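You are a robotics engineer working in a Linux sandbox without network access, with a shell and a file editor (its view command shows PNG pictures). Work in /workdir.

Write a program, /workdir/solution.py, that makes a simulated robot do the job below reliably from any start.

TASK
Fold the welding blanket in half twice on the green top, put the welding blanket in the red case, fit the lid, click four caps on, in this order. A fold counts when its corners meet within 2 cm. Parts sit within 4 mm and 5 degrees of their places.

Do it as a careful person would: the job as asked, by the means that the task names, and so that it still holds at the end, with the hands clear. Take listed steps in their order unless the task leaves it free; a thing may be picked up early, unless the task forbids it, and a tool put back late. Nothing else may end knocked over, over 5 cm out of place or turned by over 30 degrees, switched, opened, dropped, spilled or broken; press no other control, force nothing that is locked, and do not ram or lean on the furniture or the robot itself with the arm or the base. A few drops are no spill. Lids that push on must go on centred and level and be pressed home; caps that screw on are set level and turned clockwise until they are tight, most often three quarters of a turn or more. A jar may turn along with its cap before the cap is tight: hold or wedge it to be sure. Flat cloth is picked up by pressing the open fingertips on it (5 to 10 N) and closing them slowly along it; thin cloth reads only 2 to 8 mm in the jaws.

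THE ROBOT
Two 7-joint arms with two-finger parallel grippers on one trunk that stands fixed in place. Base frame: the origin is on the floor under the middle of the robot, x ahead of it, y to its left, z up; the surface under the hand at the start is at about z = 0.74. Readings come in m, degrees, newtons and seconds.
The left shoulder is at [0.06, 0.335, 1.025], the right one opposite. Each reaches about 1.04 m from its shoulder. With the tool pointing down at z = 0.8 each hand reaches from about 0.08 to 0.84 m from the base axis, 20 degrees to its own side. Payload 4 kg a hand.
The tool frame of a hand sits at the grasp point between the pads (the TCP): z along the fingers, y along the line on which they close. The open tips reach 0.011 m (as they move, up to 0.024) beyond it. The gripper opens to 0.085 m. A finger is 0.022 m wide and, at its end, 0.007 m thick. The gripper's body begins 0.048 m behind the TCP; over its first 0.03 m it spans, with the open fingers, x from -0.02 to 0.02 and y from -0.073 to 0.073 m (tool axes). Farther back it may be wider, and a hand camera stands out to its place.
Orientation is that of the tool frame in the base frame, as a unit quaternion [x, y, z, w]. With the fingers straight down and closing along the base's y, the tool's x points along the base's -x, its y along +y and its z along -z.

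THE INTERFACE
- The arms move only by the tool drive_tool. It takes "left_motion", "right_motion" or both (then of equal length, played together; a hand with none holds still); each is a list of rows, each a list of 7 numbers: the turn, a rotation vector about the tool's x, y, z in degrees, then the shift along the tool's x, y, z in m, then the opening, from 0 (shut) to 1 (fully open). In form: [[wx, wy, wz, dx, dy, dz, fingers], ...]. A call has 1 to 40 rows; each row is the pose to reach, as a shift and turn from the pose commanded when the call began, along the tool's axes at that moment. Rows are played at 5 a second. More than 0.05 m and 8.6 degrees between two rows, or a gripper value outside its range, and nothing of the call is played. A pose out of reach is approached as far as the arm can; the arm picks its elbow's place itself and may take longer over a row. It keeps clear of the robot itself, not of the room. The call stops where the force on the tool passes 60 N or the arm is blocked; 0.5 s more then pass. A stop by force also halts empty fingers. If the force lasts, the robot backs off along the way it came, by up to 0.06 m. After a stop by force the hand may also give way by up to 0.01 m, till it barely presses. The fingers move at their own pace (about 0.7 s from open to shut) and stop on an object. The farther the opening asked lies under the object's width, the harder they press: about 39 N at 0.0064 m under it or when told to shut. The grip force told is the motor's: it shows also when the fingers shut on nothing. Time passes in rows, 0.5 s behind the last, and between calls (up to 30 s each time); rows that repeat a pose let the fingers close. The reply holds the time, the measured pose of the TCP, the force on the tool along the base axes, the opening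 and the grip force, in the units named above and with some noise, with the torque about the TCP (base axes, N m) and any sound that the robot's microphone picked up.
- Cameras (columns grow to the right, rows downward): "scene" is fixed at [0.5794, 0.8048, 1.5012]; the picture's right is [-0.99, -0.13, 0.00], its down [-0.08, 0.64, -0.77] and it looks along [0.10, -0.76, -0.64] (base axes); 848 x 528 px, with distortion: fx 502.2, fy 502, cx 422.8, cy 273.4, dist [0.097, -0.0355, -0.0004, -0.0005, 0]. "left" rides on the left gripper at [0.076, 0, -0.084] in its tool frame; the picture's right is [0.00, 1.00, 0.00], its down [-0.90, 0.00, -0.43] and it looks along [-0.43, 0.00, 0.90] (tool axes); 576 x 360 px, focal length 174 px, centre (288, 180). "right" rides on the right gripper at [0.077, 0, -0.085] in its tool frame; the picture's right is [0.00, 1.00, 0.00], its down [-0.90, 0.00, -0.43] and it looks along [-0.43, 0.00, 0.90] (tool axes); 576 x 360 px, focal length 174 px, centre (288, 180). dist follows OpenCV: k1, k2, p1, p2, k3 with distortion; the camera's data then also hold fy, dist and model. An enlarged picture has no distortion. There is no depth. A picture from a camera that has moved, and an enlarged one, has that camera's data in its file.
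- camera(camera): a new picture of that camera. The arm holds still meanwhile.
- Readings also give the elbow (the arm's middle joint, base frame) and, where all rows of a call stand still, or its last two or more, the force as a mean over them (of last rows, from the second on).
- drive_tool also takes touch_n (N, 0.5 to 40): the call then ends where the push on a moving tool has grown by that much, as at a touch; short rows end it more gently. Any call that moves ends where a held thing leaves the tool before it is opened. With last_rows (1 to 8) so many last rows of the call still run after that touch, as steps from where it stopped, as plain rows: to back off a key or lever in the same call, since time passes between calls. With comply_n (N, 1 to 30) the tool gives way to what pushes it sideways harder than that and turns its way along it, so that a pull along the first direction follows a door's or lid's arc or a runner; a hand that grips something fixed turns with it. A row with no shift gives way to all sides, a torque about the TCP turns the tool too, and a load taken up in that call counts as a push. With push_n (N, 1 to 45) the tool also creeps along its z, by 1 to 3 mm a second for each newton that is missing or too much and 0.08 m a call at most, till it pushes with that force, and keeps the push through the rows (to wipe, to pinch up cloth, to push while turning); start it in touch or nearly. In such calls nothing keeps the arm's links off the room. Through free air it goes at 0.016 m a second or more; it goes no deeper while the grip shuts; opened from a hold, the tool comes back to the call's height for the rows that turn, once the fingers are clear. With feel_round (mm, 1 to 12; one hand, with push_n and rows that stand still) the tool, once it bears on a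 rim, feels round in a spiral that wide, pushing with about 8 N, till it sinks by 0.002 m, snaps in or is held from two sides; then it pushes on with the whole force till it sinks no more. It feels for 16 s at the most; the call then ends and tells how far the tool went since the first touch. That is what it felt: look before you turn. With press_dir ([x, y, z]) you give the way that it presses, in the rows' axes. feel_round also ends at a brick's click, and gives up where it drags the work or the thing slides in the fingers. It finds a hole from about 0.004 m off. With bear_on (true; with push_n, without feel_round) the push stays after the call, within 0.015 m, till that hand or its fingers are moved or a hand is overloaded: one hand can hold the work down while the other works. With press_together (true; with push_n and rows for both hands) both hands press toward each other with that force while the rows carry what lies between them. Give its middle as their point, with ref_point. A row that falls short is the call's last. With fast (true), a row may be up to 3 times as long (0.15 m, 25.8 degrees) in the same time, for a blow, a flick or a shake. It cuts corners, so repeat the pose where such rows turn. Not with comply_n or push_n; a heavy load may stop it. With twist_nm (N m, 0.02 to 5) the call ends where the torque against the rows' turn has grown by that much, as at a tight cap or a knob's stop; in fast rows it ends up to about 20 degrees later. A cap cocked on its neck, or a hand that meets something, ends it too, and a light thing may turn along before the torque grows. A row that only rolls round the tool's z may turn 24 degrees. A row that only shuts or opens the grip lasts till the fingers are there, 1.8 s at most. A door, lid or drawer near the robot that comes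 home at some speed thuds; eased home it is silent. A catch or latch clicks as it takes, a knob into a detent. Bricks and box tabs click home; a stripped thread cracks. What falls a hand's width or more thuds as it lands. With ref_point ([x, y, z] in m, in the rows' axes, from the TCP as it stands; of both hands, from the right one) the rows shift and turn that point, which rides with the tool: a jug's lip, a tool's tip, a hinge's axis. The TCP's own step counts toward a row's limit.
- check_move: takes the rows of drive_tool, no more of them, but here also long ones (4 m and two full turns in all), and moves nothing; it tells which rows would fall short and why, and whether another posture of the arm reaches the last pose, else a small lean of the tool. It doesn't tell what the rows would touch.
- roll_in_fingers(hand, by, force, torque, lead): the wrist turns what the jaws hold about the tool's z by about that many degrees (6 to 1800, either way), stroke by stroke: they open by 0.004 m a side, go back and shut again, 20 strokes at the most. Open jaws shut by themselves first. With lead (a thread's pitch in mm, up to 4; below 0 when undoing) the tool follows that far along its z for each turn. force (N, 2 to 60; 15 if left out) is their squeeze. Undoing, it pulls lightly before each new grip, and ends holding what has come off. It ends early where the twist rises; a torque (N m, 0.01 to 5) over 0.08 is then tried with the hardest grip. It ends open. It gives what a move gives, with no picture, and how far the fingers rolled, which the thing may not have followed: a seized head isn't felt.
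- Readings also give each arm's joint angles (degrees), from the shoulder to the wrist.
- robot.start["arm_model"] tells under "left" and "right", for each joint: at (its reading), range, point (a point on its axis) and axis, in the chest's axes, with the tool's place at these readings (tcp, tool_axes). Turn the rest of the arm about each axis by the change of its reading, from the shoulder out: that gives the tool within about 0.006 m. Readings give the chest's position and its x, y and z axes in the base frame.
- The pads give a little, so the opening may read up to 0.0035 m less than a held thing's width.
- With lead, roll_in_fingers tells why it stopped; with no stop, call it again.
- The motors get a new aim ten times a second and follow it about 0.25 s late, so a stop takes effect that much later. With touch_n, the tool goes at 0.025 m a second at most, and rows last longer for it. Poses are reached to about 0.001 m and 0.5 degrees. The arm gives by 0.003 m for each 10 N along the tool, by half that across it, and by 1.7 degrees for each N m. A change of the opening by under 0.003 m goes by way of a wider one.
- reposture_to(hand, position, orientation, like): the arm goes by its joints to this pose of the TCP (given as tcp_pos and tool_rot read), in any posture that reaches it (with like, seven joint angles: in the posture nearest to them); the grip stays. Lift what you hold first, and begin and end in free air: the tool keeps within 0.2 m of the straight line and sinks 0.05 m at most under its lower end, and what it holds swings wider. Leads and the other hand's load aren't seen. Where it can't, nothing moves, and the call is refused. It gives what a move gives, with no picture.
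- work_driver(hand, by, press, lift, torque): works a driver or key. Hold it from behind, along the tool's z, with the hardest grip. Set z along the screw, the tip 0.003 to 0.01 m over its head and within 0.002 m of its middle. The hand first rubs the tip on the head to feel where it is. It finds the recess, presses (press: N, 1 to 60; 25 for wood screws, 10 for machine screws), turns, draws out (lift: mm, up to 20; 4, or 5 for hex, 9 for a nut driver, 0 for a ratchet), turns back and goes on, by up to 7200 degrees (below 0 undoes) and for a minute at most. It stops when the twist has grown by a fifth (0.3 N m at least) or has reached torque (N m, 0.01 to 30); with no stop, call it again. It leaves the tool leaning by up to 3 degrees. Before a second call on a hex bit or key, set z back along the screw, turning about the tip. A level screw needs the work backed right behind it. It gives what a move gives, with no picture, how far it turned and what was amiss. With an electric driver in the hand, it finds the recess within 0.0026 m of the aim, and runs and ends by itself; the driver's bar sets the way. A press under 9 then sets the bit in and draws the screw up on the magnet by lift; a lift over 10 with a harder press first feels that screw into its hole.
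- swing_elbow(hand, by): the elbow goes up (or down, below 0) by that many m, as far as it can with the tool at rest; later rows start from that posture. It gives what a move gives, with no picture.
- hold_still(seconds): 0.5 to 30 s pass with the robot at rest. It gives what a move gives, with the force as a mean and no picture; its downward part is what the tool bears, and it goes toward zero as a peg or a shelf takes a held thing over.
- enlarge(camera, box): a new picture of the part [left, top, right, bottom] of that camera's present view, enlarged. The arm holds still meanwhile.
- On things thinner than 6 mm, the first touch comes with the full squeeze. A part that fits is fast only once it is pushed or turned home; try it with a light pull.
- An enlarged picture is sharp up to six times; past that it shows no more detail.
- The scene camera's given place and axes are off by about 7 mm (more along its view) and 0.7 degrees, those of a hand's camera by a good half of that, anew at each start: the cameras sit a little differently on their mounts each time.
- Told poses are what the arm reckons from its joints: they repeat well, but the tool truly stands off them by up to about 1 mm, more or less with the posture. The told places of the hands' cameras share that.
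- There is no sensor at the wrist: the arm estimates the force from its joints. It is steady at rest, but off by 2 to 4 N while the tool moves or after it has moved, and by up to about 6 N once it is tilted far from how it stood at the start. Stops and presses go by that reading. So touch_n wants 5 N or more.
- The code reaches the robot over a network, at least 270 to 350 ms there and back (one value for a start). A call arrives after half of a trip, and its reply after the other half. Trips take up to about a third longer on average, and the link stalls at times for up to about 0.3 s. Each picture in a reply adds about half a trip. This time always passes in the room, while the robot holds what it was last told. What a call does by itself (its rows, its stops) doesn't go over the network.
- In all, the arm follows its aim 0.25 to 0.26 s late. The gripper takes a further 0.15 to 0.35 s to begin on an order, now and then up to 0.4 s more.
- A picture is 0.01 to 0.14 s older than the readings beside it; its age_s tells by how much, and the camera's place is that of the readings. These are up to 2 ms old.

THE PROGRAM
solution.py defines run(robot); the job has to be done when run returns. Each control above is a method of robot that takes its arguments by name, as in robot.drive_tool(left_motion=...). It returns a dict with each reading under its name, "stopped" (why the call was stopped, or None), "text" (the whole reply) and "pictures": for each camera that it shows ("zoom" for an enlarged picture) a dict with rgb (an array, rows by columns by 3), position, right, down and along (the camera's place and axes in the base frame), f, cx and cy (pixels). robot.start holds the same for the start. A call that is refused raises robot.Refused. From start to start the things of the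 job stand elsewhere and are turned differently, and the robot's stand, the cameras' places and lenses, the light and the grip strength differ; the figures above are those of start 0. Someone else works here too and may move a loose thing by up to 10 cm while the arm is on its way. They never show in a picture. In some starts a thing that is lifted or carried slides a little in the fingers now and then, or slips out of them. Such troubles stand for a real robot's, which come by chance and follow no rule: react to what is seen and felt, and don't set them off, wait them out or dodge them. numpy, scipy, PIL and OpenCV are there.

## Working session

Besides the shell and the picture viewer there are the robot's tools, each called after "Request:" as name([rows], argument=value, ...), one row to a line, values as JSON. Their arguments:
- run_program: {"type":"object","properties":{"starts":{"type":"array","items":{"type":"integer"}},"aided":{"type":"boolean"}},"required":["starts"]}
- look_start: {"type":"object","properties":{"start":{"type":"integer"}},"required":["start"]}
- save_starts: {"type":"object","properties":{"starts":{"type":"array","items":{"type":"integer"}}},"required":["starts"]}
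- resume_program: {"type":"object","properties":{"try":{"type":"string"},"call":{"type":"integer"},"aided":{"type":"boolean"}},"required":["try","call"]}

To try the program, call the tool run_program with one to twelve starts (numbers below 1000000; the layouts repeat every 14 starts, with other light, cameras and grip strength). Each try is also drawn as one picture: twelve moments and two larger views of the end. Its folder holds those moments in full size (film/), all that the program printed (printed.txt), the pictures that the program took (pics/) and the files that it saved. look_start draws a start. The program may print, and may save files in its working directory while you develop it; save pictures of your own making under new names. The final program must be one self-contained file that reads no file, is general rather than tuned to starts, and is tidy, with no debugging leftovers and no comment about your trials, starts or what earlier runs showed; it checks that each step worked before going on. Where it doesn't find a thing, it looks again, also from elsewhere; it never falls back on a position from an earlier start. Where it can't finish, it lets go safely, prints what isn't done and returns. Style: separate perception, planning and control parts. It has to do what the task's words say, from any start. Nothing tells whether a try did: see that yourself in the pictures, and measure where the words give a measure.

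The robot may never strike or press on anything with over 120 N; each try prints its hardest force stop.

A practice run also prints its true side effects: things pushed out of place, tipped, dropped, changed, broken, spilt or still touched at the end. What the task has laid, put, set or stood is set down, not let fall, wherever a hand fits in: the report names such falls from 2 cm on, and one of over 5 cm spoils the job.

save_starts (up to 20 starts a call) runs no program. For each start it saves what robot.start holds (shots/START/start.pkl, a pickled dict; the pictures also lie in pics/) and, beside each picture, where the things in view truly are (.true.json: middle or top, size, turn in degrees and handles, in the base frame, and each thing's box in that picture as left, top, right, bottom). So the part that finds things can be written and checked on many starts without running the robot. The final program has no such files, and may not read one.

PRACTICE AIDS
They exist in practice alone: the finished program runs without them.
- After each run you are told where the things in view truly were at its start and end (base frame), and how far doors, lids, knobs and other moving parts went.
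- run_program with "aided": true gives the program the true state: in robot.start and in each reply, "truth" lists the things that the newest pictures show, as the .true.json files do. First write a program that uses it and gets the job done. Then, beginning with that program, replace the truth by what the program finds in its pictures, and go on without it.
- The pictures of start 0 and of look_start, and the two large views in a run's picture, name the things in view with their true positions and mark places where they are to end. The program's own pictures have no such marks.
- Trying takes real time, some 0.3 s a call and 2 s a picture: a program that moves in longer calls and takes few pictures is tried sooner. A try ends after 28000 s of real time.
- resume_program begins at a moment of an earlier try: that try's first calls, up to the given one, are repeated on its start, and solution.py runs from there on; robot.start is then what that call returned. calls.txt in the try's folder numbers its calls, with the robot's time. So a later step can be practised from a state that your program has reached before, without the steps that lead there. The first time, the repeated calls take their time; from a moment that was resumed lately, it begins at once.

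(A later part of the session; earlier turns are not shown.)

```bash
cd /workdir && wc -l src/*.py dev/* && cat src/a_geometry.py src/b_perception.py
```

```text
   138 src/a_geometry.py
   488 src/b_perception.py
   295 src/c_planning.py
   156 src/d_control.py
   601 src/e_job.py
     2 dev/cl.sh
    37 dev/e1.py
    52 dev/e10.py
    28 dev/e11.py
    19 dev/e12.py
    81 dev/e13.py
    82 dev/e14.py
    75 dev/e15.py
    88 dev/e16.py
    40 dev/e17.py
    10 dev/e18.py
     8 dev/e19.py
    52 dev/e2.py
    10 dev/e20.py
    16 dev/e21.py
    23 dev/e22.py
    31 dev/e3.py
    19 dev/e4.py
    24 dev/e5.py
    72 dev/e6.py
    52 dev/e7.py
    86 dev/e8.py
    22 dev/e9.py
     4 dev/ed.py
    17 dev/fs.py
    65 dev/hook.py
    48 dev/kin.py
     2 dev/l.sh
    10 dev/lg.sh
   137 dev/lib0.py
   114 dev/lib1.py
     3 dev/mk.sh
    10 dev/mont.py
    28 dev/o.py
    16 dev/off.py
     3 dev/res.sh
     3 dev/s.sh
     2 dev/sum.sh
  3069 total
"""Fold the welding blanket twice, lay it in the red case, fit the lid and click four caps on.

The file has five parts: geometry, perception, planning, control, and the job that joins them.
Lengths are in metres, angles in degrees, places in the robot's base frame.
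"""
from collections import namedtuple
from contextlib import contextmanager

import cv2
import numpy as np
from scipy import ndimage
from scipy.optimize import least_squares
from scipy.spatial import cKDTree
from scipy.spatial.transform import Rotation

# ======================================================================================
# Geometry
# ======================================================================================

LEFT, RIGHT = HANDS = ("left", "right")
SIDE = {LEFT: 1, RIGHT: -1}
UP = np.array([0.0, 0.0, 1.0])
SHOULDER = {hand: np.array([0.06, 0.335 * SIDE[hand], 1.025]) for hand in HANDS}
UPPER_ARM, FOREARM, WRIST_TO_TIP = 0.4208, 0.3143, 0.3325
LEAST_SPAN = 0.26
TCP_TO_TIP = 0.023
FULL_OPENING = 0.085
TABLE_Z = 0.74

# A hand's pose: where its shut fingertips are, its orientation and its opening (None keeps it).
Pose = namedtuple("Pose", "tip rot opening", defaults=[None])


def vec(*numbers):
    return np.array(numbers, float)


def at_height(point, z):
    return vec(point[0], point[1], z)


def length(vector):
    return np.linalg.norm(vector, axis=-1)


def wrap(angle, period=360):
    return (angle + period / 2) % period - period / 2


def bearing(vector):
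    return np.degrees(np.arctan2(vector[1], vector[0]))


def spin(points, angle):
    """Plane points turned anticlockwise about the origin."""
    cos, sin = np.cos(np.radians(angle)), np.sin(np.radians(angle))
    return np.asarray(points, float) @ np.array([[cos, sin], [-sin, cos]])


def about(axis, angle):
    return Rotation.from_euler(axis, angle, degrees=True)


def tilt(heading, lean):
    """The turn that leans downward fingers toward a heading."""
    return about("z", heading) * about("y", -lean) * about("z", -heading)


def aim(heading, lean=0.0, roll=0.0):
    """Fingers down and the camera toward the heading; then leaned that way, then rolled."""
    return about("z", heading) * about("y", -lean) * about("x", 180) * about("z", roll)


def shifted(pose, shift):
    return pose._replace(tip=pose.tip + shift)


def raised(pose, height):
    return shifted(pose, height * UP)


def azimuth(hand, point):
    return bearing(point[:2] - SHOULDER[hand][:2])


def arm_span(hand, pose):
    """The distance from the shoulder to the wrist."""
    return length(pose.tip - pose.rot.apply([0, 0, WRIST_TO_TIP]) - SHOULDER[hand])


def reaches(hand, pose, spare=0.01):
    return arm_span(hand, pose) < UPPER_ARM + FOREARM - spare


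def within_reach(hand, pose):
    """The pose, leaned away from the shoulder no more than reaching it needs."""
    for lean in range(60):
        leaned = pose._replace(rot=tilt(azimuth(hand, pose.tip), lean) * pose.rot)
        if reaches(hand, leaned):
            break
    return leaned


def joint_angles(hand, pose, wrist_bend):
    """An elbow-up posture for the pose, with the wrist bent down (1) or up (-1)."""
    mirror = np.diag([1.0, SIDE[hand], 1.0])
    axes = mirror @ pose.rot.as_matrix() @ mirror
    span = mirror @ pose.tip - WRIST_TO_TIP * axes[:, 2] - SHOULDER[LEFT]
    reach = min(length(span), UPPER_ARM + FOREARM - 0.001)
    ahead = span / length(span)
    above = (UP - ahead * ahead[2]) / length(UP - ahead * ahead[2])
    aside = Rotation.from_rotvec(-15 * ahead, degrees=True).apply(above)
    cos = (UPPER_ARM ** 2 + reach ** 2 - FOREARM ** 2) / (2 * UPPER_ARM * reach)
    upper = cos * ahead + np.sqrt(1 - cos ** 2) * aside
    fore = (reach * ahead - UPPER_ARM * upper) / FOREARM
    hinge = np.cross(upper, fore) / length(np.cross(upper, fore))
    upper_axes, fore_axes = (np.stack([np.cross(hinge, z), hinge, z], 1) for z in (upper, fore))
    j1, j2, j3 = Rotation.from_matrix(upper_axes).as_euler("ZYZ", degrees=True)
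    j5, j6, j7 = Rotation.from_matrix(fore_axes.T @ axes).as_euler("ZYZ", degrees=True)
    wrist = (j5, j6, j7 + 180) if wrist_bend > 0 else (j5 + 180, -j6, j7)
    return [float(wrap(angle)) for angle in (-j1, j2, j3, np.degrees(np.arccos(upper @ fore)), *wrist)]


def lean_and_heading(hand, pose):
    """An orientation as a lean (rotation vector) and a heading that the last joint can roll to."""
    fingers = pose.rot.apply([0, 0, 1])
    axis = np.cross(-UP, fingers)
    lean = axis * np.arctan2(length(axis), -fingers[2]) / max(length(axis), 1e-9)
    heading = bearing((Rotation.from_rotvec(-lean) * pose.rot).apply([1, 0, 0]))
    neutral = azimuth(hand, pose.tip) - 10 * SIDE[hand]
    return lean, neutral + wrap(heading - neutral)


def wrist_roll(hand, point, heading):
    """How far the last joint is from the middle of its range, the fingers pointing down."""
    return abs(wrap(heading - azimuth(hand, point) + 10 * SIDE[hand]))


# ======================================================================================
# Perception
# ======================================================================================

BLANKET_SIDE = 0.397
CLOTH_Z = TABLE_Z + 0.001
RIM_Z = TABLE_Z + 0.0495
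SEATED_LID_Z = TABLE_Z + 0.0558
STUD_TOP_Z = TABLE_Z + 0.067
PLATE_HALF, PLATE_THICKNESS, HANDLE_HEIGHT = 0.128, 0.0035, 0.033
EAR_REACH, EAR_HALF = 0.153, 0.017
STUDS = np.array([[0.06, 0.14], [-0.06, 0.14], [0.06, -0.14], [-0.06, -0.14]])
HANDLE_HALVES = (0.052, 0.009)
CAP_RADIUS, CAP_HEIGHT, CAP_CHAMFER = 0.011, 0.016, 0.0023
CIRCLE = np.array([spin([1, 0], angle) for angle in range(0, 360, 3)])

# The top face of the lid or of the case's rim. Its yaw is that of the sides that bear the ears.
Plate = namedtuple("Plate", "centre yaw z tilt", defaults=[Rotation.identity()])
# The blanket as it lies: its depth and width, and the near and the far corner on each hand's side.
Sheet = namedtuple("Sheet", "centre yaw size near far")
# A cap: its place, the height of what it rests on, and the way that its open end faces.
Cap = namedtuple("Cap", "place z mouth", defaults=[TABLE_Z, -UP])


class View:
    """A hand camera's picture, sorted by colour, with the camera's place corrected for its mount."""

    def __init__(self, picture, hand_pose, finger_gap, mount=np.zeros(6)):
        self.rgb = np.asarray(picture["rgb"], np.float32)
        self.focal, self.middle = picture["f"], vec(picture["cx"], picture["cy"]) - 0.5
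        self.told_origin = vec(*picture["position"])
        self.told_axes = np.array([picture[axis] for axis in ("right", "down", "along")], float).T
        self.correct(mount)
        self.clear = self._beside_fingers(hand_pose, finger_gap)
        smooth = cv2.GaussianBlur(self.rgb, (0, 0), 0.8) + 4
        self.light = smooth.max(2)
        self.redness = np.log(smooth[..., 0] / smooth[..., 1])
        self.yellowness = np.log(smooth[..., 1] / smooth[..., 2])
        self.green = self.clear & (self.redness < 0.02) & (self.yellowness > 0.1) & (self.light > 40)
        self.red = self.clear & (self.redness > 0.42) & (self.yellowness < 0.5 * self.redness)
        self.orange = self.clear & (self.redness > 0.3) & ~self.red & (self.light > 60)

    def correct(self, mount):
        """Takes the mount's error: a turn and a shift, both in the camera's axes."""
        self.axes = self.told_axes @ Rotation.from_rotvec(mount[:3]).as_matrix()
        self.origin = self.told_origin + self.told_axes @ mount[3:]

    def _beside_fingers(self, pose, gap):
        half = gap / 2
        flank = np.array([[0.011, half + 0.008, 0.001], [0.013, half + 0.011, -0.03],
                          [0.019, 0.9 * half + 0.034, -0.05], [0.02, 0.4 * half + 0.058, -0.078], [0.02, 0.08, -0.12]])
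        outline = self.pixels(pose.tip + pose.rot.apply(np.vstack([flank, flank[::-1] * [1, -1, 1]])))
        hand = cv2.fillPoly(np.zeros(self.rgb.shape[:2], np.uint8), [np.round(outline).astype(np.int32)], 1)
        return cv2.dilate(hand, np.ones((9, 9), np.uint8)) == 0

    def pixels(self, points):
        local = (np.asarray(points) - self.origin) @ self.axes
        return local[..., :2] / np.maximum(local[..., 2:], 1e-3) * self.focal + self.middle

    def rays(self, pixels):
        return (np.asarray(pixels, float) - self.middle) / self.focal @ self.axes[:, :2].T + self.axes[:, 2]

    def on_plane(self, pixels, z):
        return ray_hits(self.origin, self.rays(pixels), z)

    def plane_map(self, z):
        rows, columns = np.indices(self.rgb.shape[:2])
        return self.on_plane(np.stack([columns, rows], -1), z)

    def at(self, image, places, z):
        """The image's values at places (x, y) of the height z; zero outside the picture."""
        places = np.asarray(places, float)
        return sample(image, self.pixels(np.concatenate([places, np.full_like(places[..., :1], z)], -1)))

    def border(self, inside, outside):
        """Pixels, to a fraction, where one region borders on another, and the way out at each."""
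        contours, _ = cv2.findContours(inside.astype(np.uint8), cv2.RETR_LIST, cv2.CHAIN_APPROX_NONE)
        pixels = np.vstack([np.zeros((0, 2)), *[contour[:, 0] for contour in contours]])
        soft = cv2.GaussianBlur(inside.astype(np.float32), (0, 0), 1.5)
        out = -np.stack([sample(slope, pixels) for slope in np.gradient(soft)[::-1]], -1)
        out /= length(out)[:, None] + 1e-9
        real = (sample(outside, pixels + 4 * out) > 0.5) & (sample(inside, pixels - 2 * out) > 0.5)
        pixels, out = pixels[real], out[real]
        steps = np.arange(-2.25, 3.5, 0.5)
        line = pixels[:, None] + steps[:, None] * out[:, None]
        colours = np.stack([sample(self.rgb[..., channel], line) for channel in range(3)], -1)
        colours -= colours[:, -1:].copy()
        share = (colours * colours[:, :1]).sum(2) / ((colours[:, :1] ** 2).sum(2) + 1e-6)
        return pixels + (0.5 * share.clip(0, 1).sum(1, keepdims=True) - 2.5) * out, out

    def outline(self, inside, outside, z):
        """The border of a flat region at the height z, as places and outward directions."""
        pixels, out = self.border(inside, outside)
        places = self.on_plane(pixels, z)
        normals = spin(self.on_plane(pixels + spin(out, 90), z) - places, 90)
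        return places, normals / (length(normals)[:, None] + 1e-12)


def ray_hits(origin, rays, z):
    """The x and y at which downward rays pass the height z."""
    return origin[:2] + rays[..., :2] * (z - origin[2]) / np.minimum(rays[..., 2:], -1e-3)


def sample(image, pixels):
    return ndimage.map_coordinates(np.asarray(image, np.float32), [pixels[..., 1], pixels[..., 0]], order=1)


def largest_part(mask):
    labels, count = ndimage.label(ndimage.binary_opening(mask))
    return labels == 1 + np.argmax(np.bincount(labels.ravel())[1:]) if count else np.zeros_like(mask)


def hull_of(mask):
    hull = np.zeros(mask.shape, np.uint8)
    if mask.any():
        cv2.fillConvexPoly(hull, cv2.convexHull(cv2.findNonZero(mask.astype(np.uint8))), 1)
    return hull > 0


def filled(view, mask):
    """The region with what it encloses, alone or together with the fingers."""
    return ndimage.binary_fill_holes(mask | (hull_of(mask) & ~view.clear)) & view.clear & ~view.green


def on_table(view):
    """The part of the picture that the green top spans."""
    labels, _ = ndimage.label(ndimage.binary_opening(view.green, iterations=2))
    return hull_of((labels > 0) & (np.bincount(labels.ravel())[labels] > 300))


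def calibrate(views):
    """The mount error of each hand's camera: the one that makes all its views of the flat
    blanket agree on the outline. Also gives the disagreement that is left."""
    shots = [(hand, view, *view.border(largest_part(view.orange & on_table(view)), view.green))
             for hand in HANDS for view in views[hand]]
    shots = [(HANDS.index(hand), view, pixels[::2], out[::2]) for hand, view, pixels, out in shots if len(pixels) > 50]

    def outlines(mounts):
        for index, view, _, _ in shots:
            view.correct(mounts[6 * index:6 * index + 6])
        return [view.on_plane(pixels, CLOTH_Z) for _, view, pixels, _ in shots]

    def gaps(mounts, first, second, normals):
        places = np.vstack(outlines(mounts))
        return np.concatenate([((places[first] - places[second]) * normals[second]).sum(1), 0.3 * mounts])

    mounts = np.zeros(12)
    for radius in (0.025, 0.008, 0.004):
        places = outlines(mounts)
        offsets = np.cumsum([0] + [len(part) for part in places])
        normals = np.vstack([spin(view.on_plane(pixels + spin(out, 90), CLOTH_Z) - part, 90)
                             for (_, view, pixels, out), part in zip(shots, places)])
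        normals /= length(normals)[:, None]
        pairs = []
        for j in range(1, len(shots)):
            distance, nearest = cKDTree(places[j]).query(np.vstack(places[:j]))
            alike = (distance < radius) & ((normals[:offsets[j]] * normals[offsets[j] + nearest]).sum(1) > 0.9)
            pairs.append([np.flatnonzero(alike), offsets[j] + nearest[alike]])
        fit = least_squares(gaps, mounts, loss="soft_l1", f_scale=radius / 8, x_scale=0.004,
                            args=(*np.hstack(pairs), normals))
        mounts = fit.x
    places = outlines(mounts)
    misfit = max(np.percentile(cKDTree(np.vstack(places[:i] + places[i + 1:])).query(part)[0], 80)
                 for i, part in enumerate(places))
    return dict(zip(HANDS, mounts.reshape(2, 6))), misfit


def find_table_edge(views):
    """The x of the top's near edge."""
    places = []
    for view in views:
        beyond = view.clear & ~ndimage.binary_dilation(on_table(view))
        points, normals = view.outline(view.green, beyond, TABLE_Z)
        places.extend(points[(normals[:, 0] < -0.95) & (length(points - view.origin[:2]) < 0.25), 0])
    return np.median(places) if len(places) > 50 else None


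def cloth_outline(view, edge):
    """Places on the blanket's outline, also where it stands out over the floor."""
    ahead = view.plane_map(CLOTH_Z)[..., 0] - edge
    floor = view.clear & (ahead < 0.002)
    cloth = view.orange & ~floor
    lying = largest_part(cloth & on_table(view) & (ahead < 0.5))
    if lying.any() and floor.any():
        cloth |= floor & (view.redness > 0.35 * np.median(view.redness[lying]) + 0.65 * np.percentile(view.redness[floor], 75))
    region = ndimage.binary_propagation(lying, mask=ndimage.binary_opening(cloth, np.ones((4, 4))))
    region = ndimage.binary_fill_holes(region)
    return view.outline(region, view.green | (floor & ~region), CLOTH_Z)[0]


def corner_of(outline, heading):
    """The square corner of the outline that points toward the heading."""
    local = spin(outline, 45 - heading)
    close = local[length(local - local[np.argmax(local.sum(1))]) < 0.018]
    return spin(np.percentile(close, 80, axis=0), heading - 45)


def near_corner(view, hand, edge):
    """The blanket's corner nearest to the robot on the hand's side, or None."""
    outline = cloth_outline(view, edge)
    return corner_of(outline, 135 * SIDE[hand]) if len(outline) > 50 else None


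def find_sheet(views, edge):
    """The blanket, each half of it taken from the view of the hand above; None if it is not seen."""
    middle = np.mean([view.origin[1] for view in views.values()])
    halves = {hand: cloth_outline(view, edge) for hand, view in views.items()}
    outline = np.vstack([half[SIDE[hand] * (half[:, 1] - middle) > -0.03] for hand, half in halves.items()])
    if len(outline) < 150:
        return None
    yaw = wrap(cv2.minAreaRect(outline.astype(np.float32))[2], 90)
    near, far = ({hand: corner_of(outline, yaw + angle * SIDE[hand]) for hand in HANDS} for angle in (135, 45))
    ahead = (far[LEFT] + far[RIGHT] - near[LEFT] - near[RIGHT]) / 2
    across = (near[LEFT] + far[LEFT] - near[RIGHT] - far[RIGHT]) / 2
    return Sheet(np.mean([*near.values(), *far.values()], 0), yaw, vec(length(ahead), length(across)), near, far)


def unrolled(sheet, sides, edge):
    """The sheet with corners that droop over the edge put where its sides' lengths would lay them."""
    near = dict(sheet.near)
    for hand in HANDS:
        side = near[hand] - sheet.far[hand]
        if near[hand][0] < edge:
            near[hand] = sheet.far[hand] + side * max(1.0, sides[hand] / length(side))
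    return sheet._replace(near=near, size=vec(np.mean([length(near[h] - sheet.far[h]) for h in HANDS]), sheet.size[1]))


def layers_of(sheet):
    """1, 2 or 4 if the sheet has the outline of the blanket folded so; else None."""
    shapes = {1: (1, 1), 2: (0.5, 1), 4: (0.5, 0.5)}
    return next((layers for layers, shape in shapes.items()
                 if np.abs(np.sort(sheet.size) - np.multiply(shape, BLANKET_SIDE)).max() < 0.018), None)


def box_distance(points, half_sizes):
    beyond = np.abs(points) - half_sizes
    return length(np.maximum(beyond, 0)) + np.minimum(beyond.max(-1), 0)


def plate_distance(plate, points):
    """How far points lie outside (above 0) or inside the outline that lid and case share."""
    local = np.abs(spin(np.asarray(points) - plate.centre, -plate.yaw))
    return np.minimum(box_distance(local, PLATE_HALF), box_distance(local - [STUDS[0, 0], 0], [EAR_HALF, EAR_REACH]))


def studs_of(plate):
    return plate.centre + spin(STUDS, plate.yaw)


def red_things(view):
    """The red regions that stand on the top, the largest first."""
    labels, _ = ndimage.label(ndimage.binary_opening(view.red))
    table = on_table(view)
    regions = [filled(view, labels == label) for label in 1 + np.flatnonzero(np.bincount(labels.ravel())[1:] > 2000)]
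    return sorted((region for region in regions if table[region].mean() > 0.4), key=np.sum, reverse=True)


def find_handle(view, region):
    """The pixel in the middle of the black handle on a red region and the handle's yaw, or None."""
    black = region & ~view.red & ~view.orange & (view.light < 0.75 * np.median(view.light[region]))
    labels, count = ndimage.label(ndimage.binary_opening(black))
    for label in range(1, count + 1):
        pixels = np.argwhere(labels == label)[:, ::-1]
        spread, axes = np.linalg.eigh(np.cov(view.on_plane(pixels, TABLE_Z + HANDLE_HEIGHT).T))
        short, long = np.sqrt(12 * np.abs(spread))
        if 0.06 < long < 0.17 and 0.01 < short < 0.55 * long:
            return pixels.mean(0), bearing(axes[:, 1])
    return None


def region_of(view, plate):
    """The red part of the picture about where the plate is thought to be."""
    near = plate_distance(plate, view.plane_map(plate.z)) < 0.04
    return filled(view, ndimage.binary_opening(view.red & near))


def outline_gaps(view, plate, pixels):
    """How far the pixels lie off the plate's outline, measured in the plate's plane."""
    middle, level = at_height(plate.centre, plate.z), plate.tilt.inv()
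    return plate_distance(plate, ray_hits(middle + level.apply(view.origin - middle), level.apply(view.rays(pixels)), plate.z))


def fit_plate(view, region, guesses, may_tilt=True, beside=None):
    """The plate whose outline is the region's, or None. A known plate beside or under it may
    account for a part of that outline."""
    pixels, _ = view.border(region, view.clear & ~view.red & ~region)
    if len(pixels) < 100:
        return None

    def plate_of(state):
        return Plate(state[:2], 400 * state[2], state[3], Rotation.from_rotvec([*(8 * may_tilt * state[4:]), 0]))

    def gaps(state, z):
        return np.concatenate([outline_gaps(view, plate_of(state), pixels), 0.1 * (state[3:] - [z, 0, 0])])

    def settled(guess):
        state = vec(*guess.centre, guess.yaw / 400, guess.z, *guess.tilt.as_rotvec()[:2] / 8)
        for scale in (0.005, 0.0007):
            fit = least_squares(gaps, state, loss="cauchy", f_scale=scale, args=(guess.z,), max_nfev=40)
            state = fit.x
        return fit

    plate = plate_of(max(map(settled, guesses), key=lambda fit: np.sum(np.abs(fit.fun) < 0.0015)).x)
    own = np.abs(outline_gaps(view, plate, pixels)) < 0.003
    other = beside is not None and np.abs(outline_gaps(view, beside, pixels)) < 0.02
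    return plate if own.mean() > 0.35 and (own | other).mean() > 0.8 else None


def refit_lid(view, lid, case):
    """The lid measured anew near where it is thought to be, or None."""
    return fit_plate(view, region_of(view, lid), [lid], beside=case)


def find_lid(view, case):
    """The lid where it lies: on the top, on the case or leaning on it. None if the view does not show it well."""
    for region in red_things(view):
        handle = find_handle(view, region)
        if handle:
            heights = np.linspace(TABLE_Z, STUD_TOP_Z, 5) + PLATE_THICKNESS
            guesses = [Plate(view.on_plane(handle[0], z + 0.7 * HANDLE_HEIGHT), handle[1], z) for z in heights]
            lid = fit_plate(view, region, guesses, beside=case)
            return lid and lettering_side(view, lid)
    return None


def case_region(view):
    return next((region for region in red_things(view) if not find_handle(view, region)), None)


def fit_case(view, region):
    """The open case in a view from above its inside, or None."""
    centre, _, yaw = cv2.minAreaRect(view.plane_map(RIM_Z)[region].astype(np.float32))
    case = fit_plate(view, region, [Plate(vec(*centre), yaw + extra, RIM_Z) for extra in (0, 45, 90, 135)], False)
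    if not case or plate_distance(case, view.origin[:2]) > 0 or abs(case.z - RIM_Z) > 0.008:
        return None
    return fit_to_height(view, case, RIM_Z)._replace(yaw=wrap(case.yaw + 90, 180) - 90)


def fit_to_height(view, plate, z):
    """The plate moved along the line of sight to a height that is known."""
    return Plate(view.on_plane(view.pixels(at_height(plate.centre, plate.z)), z), plate.yaw, z)


def rough_place(view, region, z):
    return view.plane_map(z)[region].mean(0)


def lettering_side(view, lid):
    """The lid with its yaw such that the lettering lies on its -y side."""
    band = np.stack(np.meshgrid(np.linspace(-0.08, 0.08, 60), np.linspace(0.058, 0.076, 8)), -1)
    contrast = [np.std(view.at(view.rgb[..., 1] * view.clear, lid.centre + spin(side * band, lid.yaw), lid.z))
                for side in (-1, 1)]
    return lid if contrast[0] > contrast[1] else lid._replace(yaw=lid.yaw + 180)


def blanket_inside(view, case):
    """Whether the packet lies spread in the case with nothing of it on or beyond the rim."""
    cloth = ndimage.binary_opening(view.orange & on_table(view), iterations=2)
    inset = -plate_distance(case, view.plane_map(RIM_Z))
    area = cv2.contourArea(cv2.convexHull(np.vstack([case.centre, *view.plane_map(CLOTH_Z + 0.01)[cloth & (inset > 0)]])
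                                          .astype(np.float32)))
    log('area',area / (BLANKET_SIDE / 2) ** 2, np.sum(cloth & (np.abs(inset) < 0.004)))
    return 0.75 < area / (BLANKET_SIDE / 2) ** 2 < 1.3 and np.sum(cloth & (np.abs(inset) < 0.004)) < 20


def find_stud(view, expected):
    """The bare stud near the expected place, seen from above as a small spot in the red ear; or None."""
    labels, count = ndimage.label(ndimage.binary_fill_holes(view.red) & ~view.red)
    spots = [view.on_plane(np.argwhere(labels == label)[:, ::-1], STUD_TOP_Z - 0.002) for label in range(1, count + 1)]
    studs = [spot for spot in spots if len(spot) > 5 and spot.std(0).max() < 0.004 and length(spot.mean(0) - expected) < 0.02]
    return max(studs, key=len).mean(0) if studs else None


def stud_is_bare(view, stud):
    """Whether the lid's red ear shows round the stud."""
    disc = stud + np.sqrt(np.linspace(0, 1, 10))[:, None, None] * 0.01 * CIRCLE
    log('share',view.at(view.red & ~dark_on_red(view), disc, SEATED_LID_Z + CAP_HEIGHT / 2).mean())
    return view.at(view.red & ~dark_on_red(view), disc, SEATED_LID_Z + CAP_HEIGHT / 2).mean() > 0.4


def dark_on_red(view):
    shade = view.light / (np.median(view.light[view.red]) if view.red.any() else 255)
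    return (shade < 0.4) | (~view.red & (shade < 0.75))


def dark_on_green(view):
    def nearby_mean(image):
        window = (int(view.focal / 2),) * 2
        weights, total = (cv2.blur(layer.astype(np.float32), window) for layer in (view.green, image * view.green))
        return (total + 1e-4) / (weights + 1e-4)

    shade = view.light / nearby_mean(view.light)
    plain = view.redness > nearby_mean(view.redness) + 0.08
    return ~view.red & ~view.orange & (plain | (shade < 0.45)) & (on_table(view) | (shade < 0.8)), shade


def cap_middle(cap):
    return at_height(cap.place, cap.z + (CAP_HEIGHT / 2 if cap.mouth[2] else CAP_RADIUS))


def cap_rims(cap):
    """Points on the cap's three circular edges."""
    circle = CIRCLE[::3] @ (np.eye(3)[:2] if cap.mouth[2] else np.array([UP, np.cross(UP, cap.mouth)]))
    edges = [(0, CAP_RADIUS), (CAP_HEIGHT - CAP_CHAMFER, CAP_RADIUS), (CAP_HEIGHT, CAP_RADIUS - CAP_CHAMFER)]
    return np.vstack([cap_middle(cap) + (CAP_HEIGHT / 2 - depth) * cap.mouth + radius * circle for depth, radius in edges])


def fit_cap(view, pixels, z):
    """The cap, standing or lying at the height z, whose outline the pixels are; or None."""
    guess = view.on_plane(pixels.mean(0), z + CAP_HEIGHT / 2)
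    pixel_size = (at_height(guess, z) - view.origin) @ view.axes[:, 2] / view.focal

    def cap_of(state):
        return Cap(state[:2], z, at_height(spin([1, 0], 5000 * state[2]), 0) if len(state) > 2 else -UP)

    def gaps(state):
        return (pixels @ CIRCLE.T - (view.pixels(cap_rims(cap_of(state))) @ CIRCLE.T).max(0)).max(1) * pixel_size

    standing, *lying = (least_squares(gaps, state, loss="soft_l1", f_scale=pixel_size, max_nfev=20)
                        for state in [guess, *(vec(*guess, yaw / 5000) for yaw in range(0, 360, 45))])
    lying = min(lying, key=lambda fit: fit.cost)
    fit = lying if lying.cost < 0.6 * standing.cost else standing
    return cap_of(fit.x) if np.percentile(np.abs(fit.fun), 80) < 0.0005 + 0.55 * pixel_size else None


def shows_bore(view, cap):
    """Whether the upper face of a standing cap is uneven in brightness, as only its open end is."""
    rings = [view.at(view.light, cap.place + radius * CIRCLE, cap.z + CAP_HEIGHT) for radius in np.arange(1, 13) * 0.0005]
    return np.percentile(rings, 8) < 0.75 * np.percentile(rings, 92)


def find_caps(view, lid):
    """The caps on the top and on the lid."""
    over_lid = plate_distance(lid, view.plane_map(lid.z)) < -0.002
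    over_lid &= hull_of(view.red & over_lid)
    dark, shade = dark_on_green(view)
    black = view.clear & np.where(over_lid, dark_on_red(view) & ~view.green, dark)
    ground = over_lid | on_table(view)
    labels, _ = ndimage.label(ndimage.binary_opening(ndimage.binary_fill_holes(black), iterations=2))
    caps = []
    for label in 1 + np.flatnonzero(np.bincount(labels.ravel())[1:] < (0.36 * view.focal) ** 2):
        blob = labels == label
        on_lid = over_lid[blob].mean() > 0.4
        cut_off = blob[2:-2, 2:-2].sum() < blob.sum()
        if cut_off or ground[blob].mean() < 0.6 or (not on_lid and np.percentile(shade[blob], 10) > 0.8):
            continue
        pixels, out = view.border(blob, view.clear & ~black)
        if len(pixels) > 2 * np.sqrt(blob.sum()) and length(out.mean(0)) < 0.5:
            caps.append(fit_cap(view, pixels, lid.z if on_lid else TABLE_Z))
    return [cap for cap in caps if cap]


def held_cap_offset(view, cap, heading):
    """How far ahead of its expected place the held cap has slid between the pads; 0 unless that is plain."""
    ahead = spin([1, 0], heading)
    z = cap_middle(cap)[2]
    expected = (view.on_plane(view.pixels(cap_rims(cap)), z) - cap.place) @ ahead
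    steps = np.arange(-0.028, 0.028, 0.0005)
    line = cap.place + steps[:, None] * ahead
    green = view.at(view.redness, line, z) < np.median(view.redness[view.green]) + 0.08
    labels, count = ndimage.label(ndimage.binary_closing((view.at(dark_on_red(view), line, z) > 0.5) & ~green, np.ones(7)))
    for run in (steps[labels == label] for label in range(1, count + 1)):
        offset = run.mean() - (expected.min() + expected.max()) / 2
        if abs(np.ptp(run) - np.ptp(expected)) < 0.005 and abs(offset) > 0.003:
            return offset * ahead
    return 0 * ahead


def is_loose(cap, case):
    """False for a cap on a stud, and for what shows within the open case."""
    if cap.z > RIM_Z:
        return length(studs_of(case) - cap.place).min() > CAP_RADIUS
    return box_distance(spin(cap.place - case.centre, -case.yaw), PLATE_HALF) > 0.005


def apart(cap, other):
    return length(cap.place - other.place) > 1.2 * CAP_RADIUS


def merged(caps):
    """The caps, each once."""
    kept = []
    for cap in caps:
        if all(apart(cap, other) for other in kept):
            kept.append(cap)
    return kept
```

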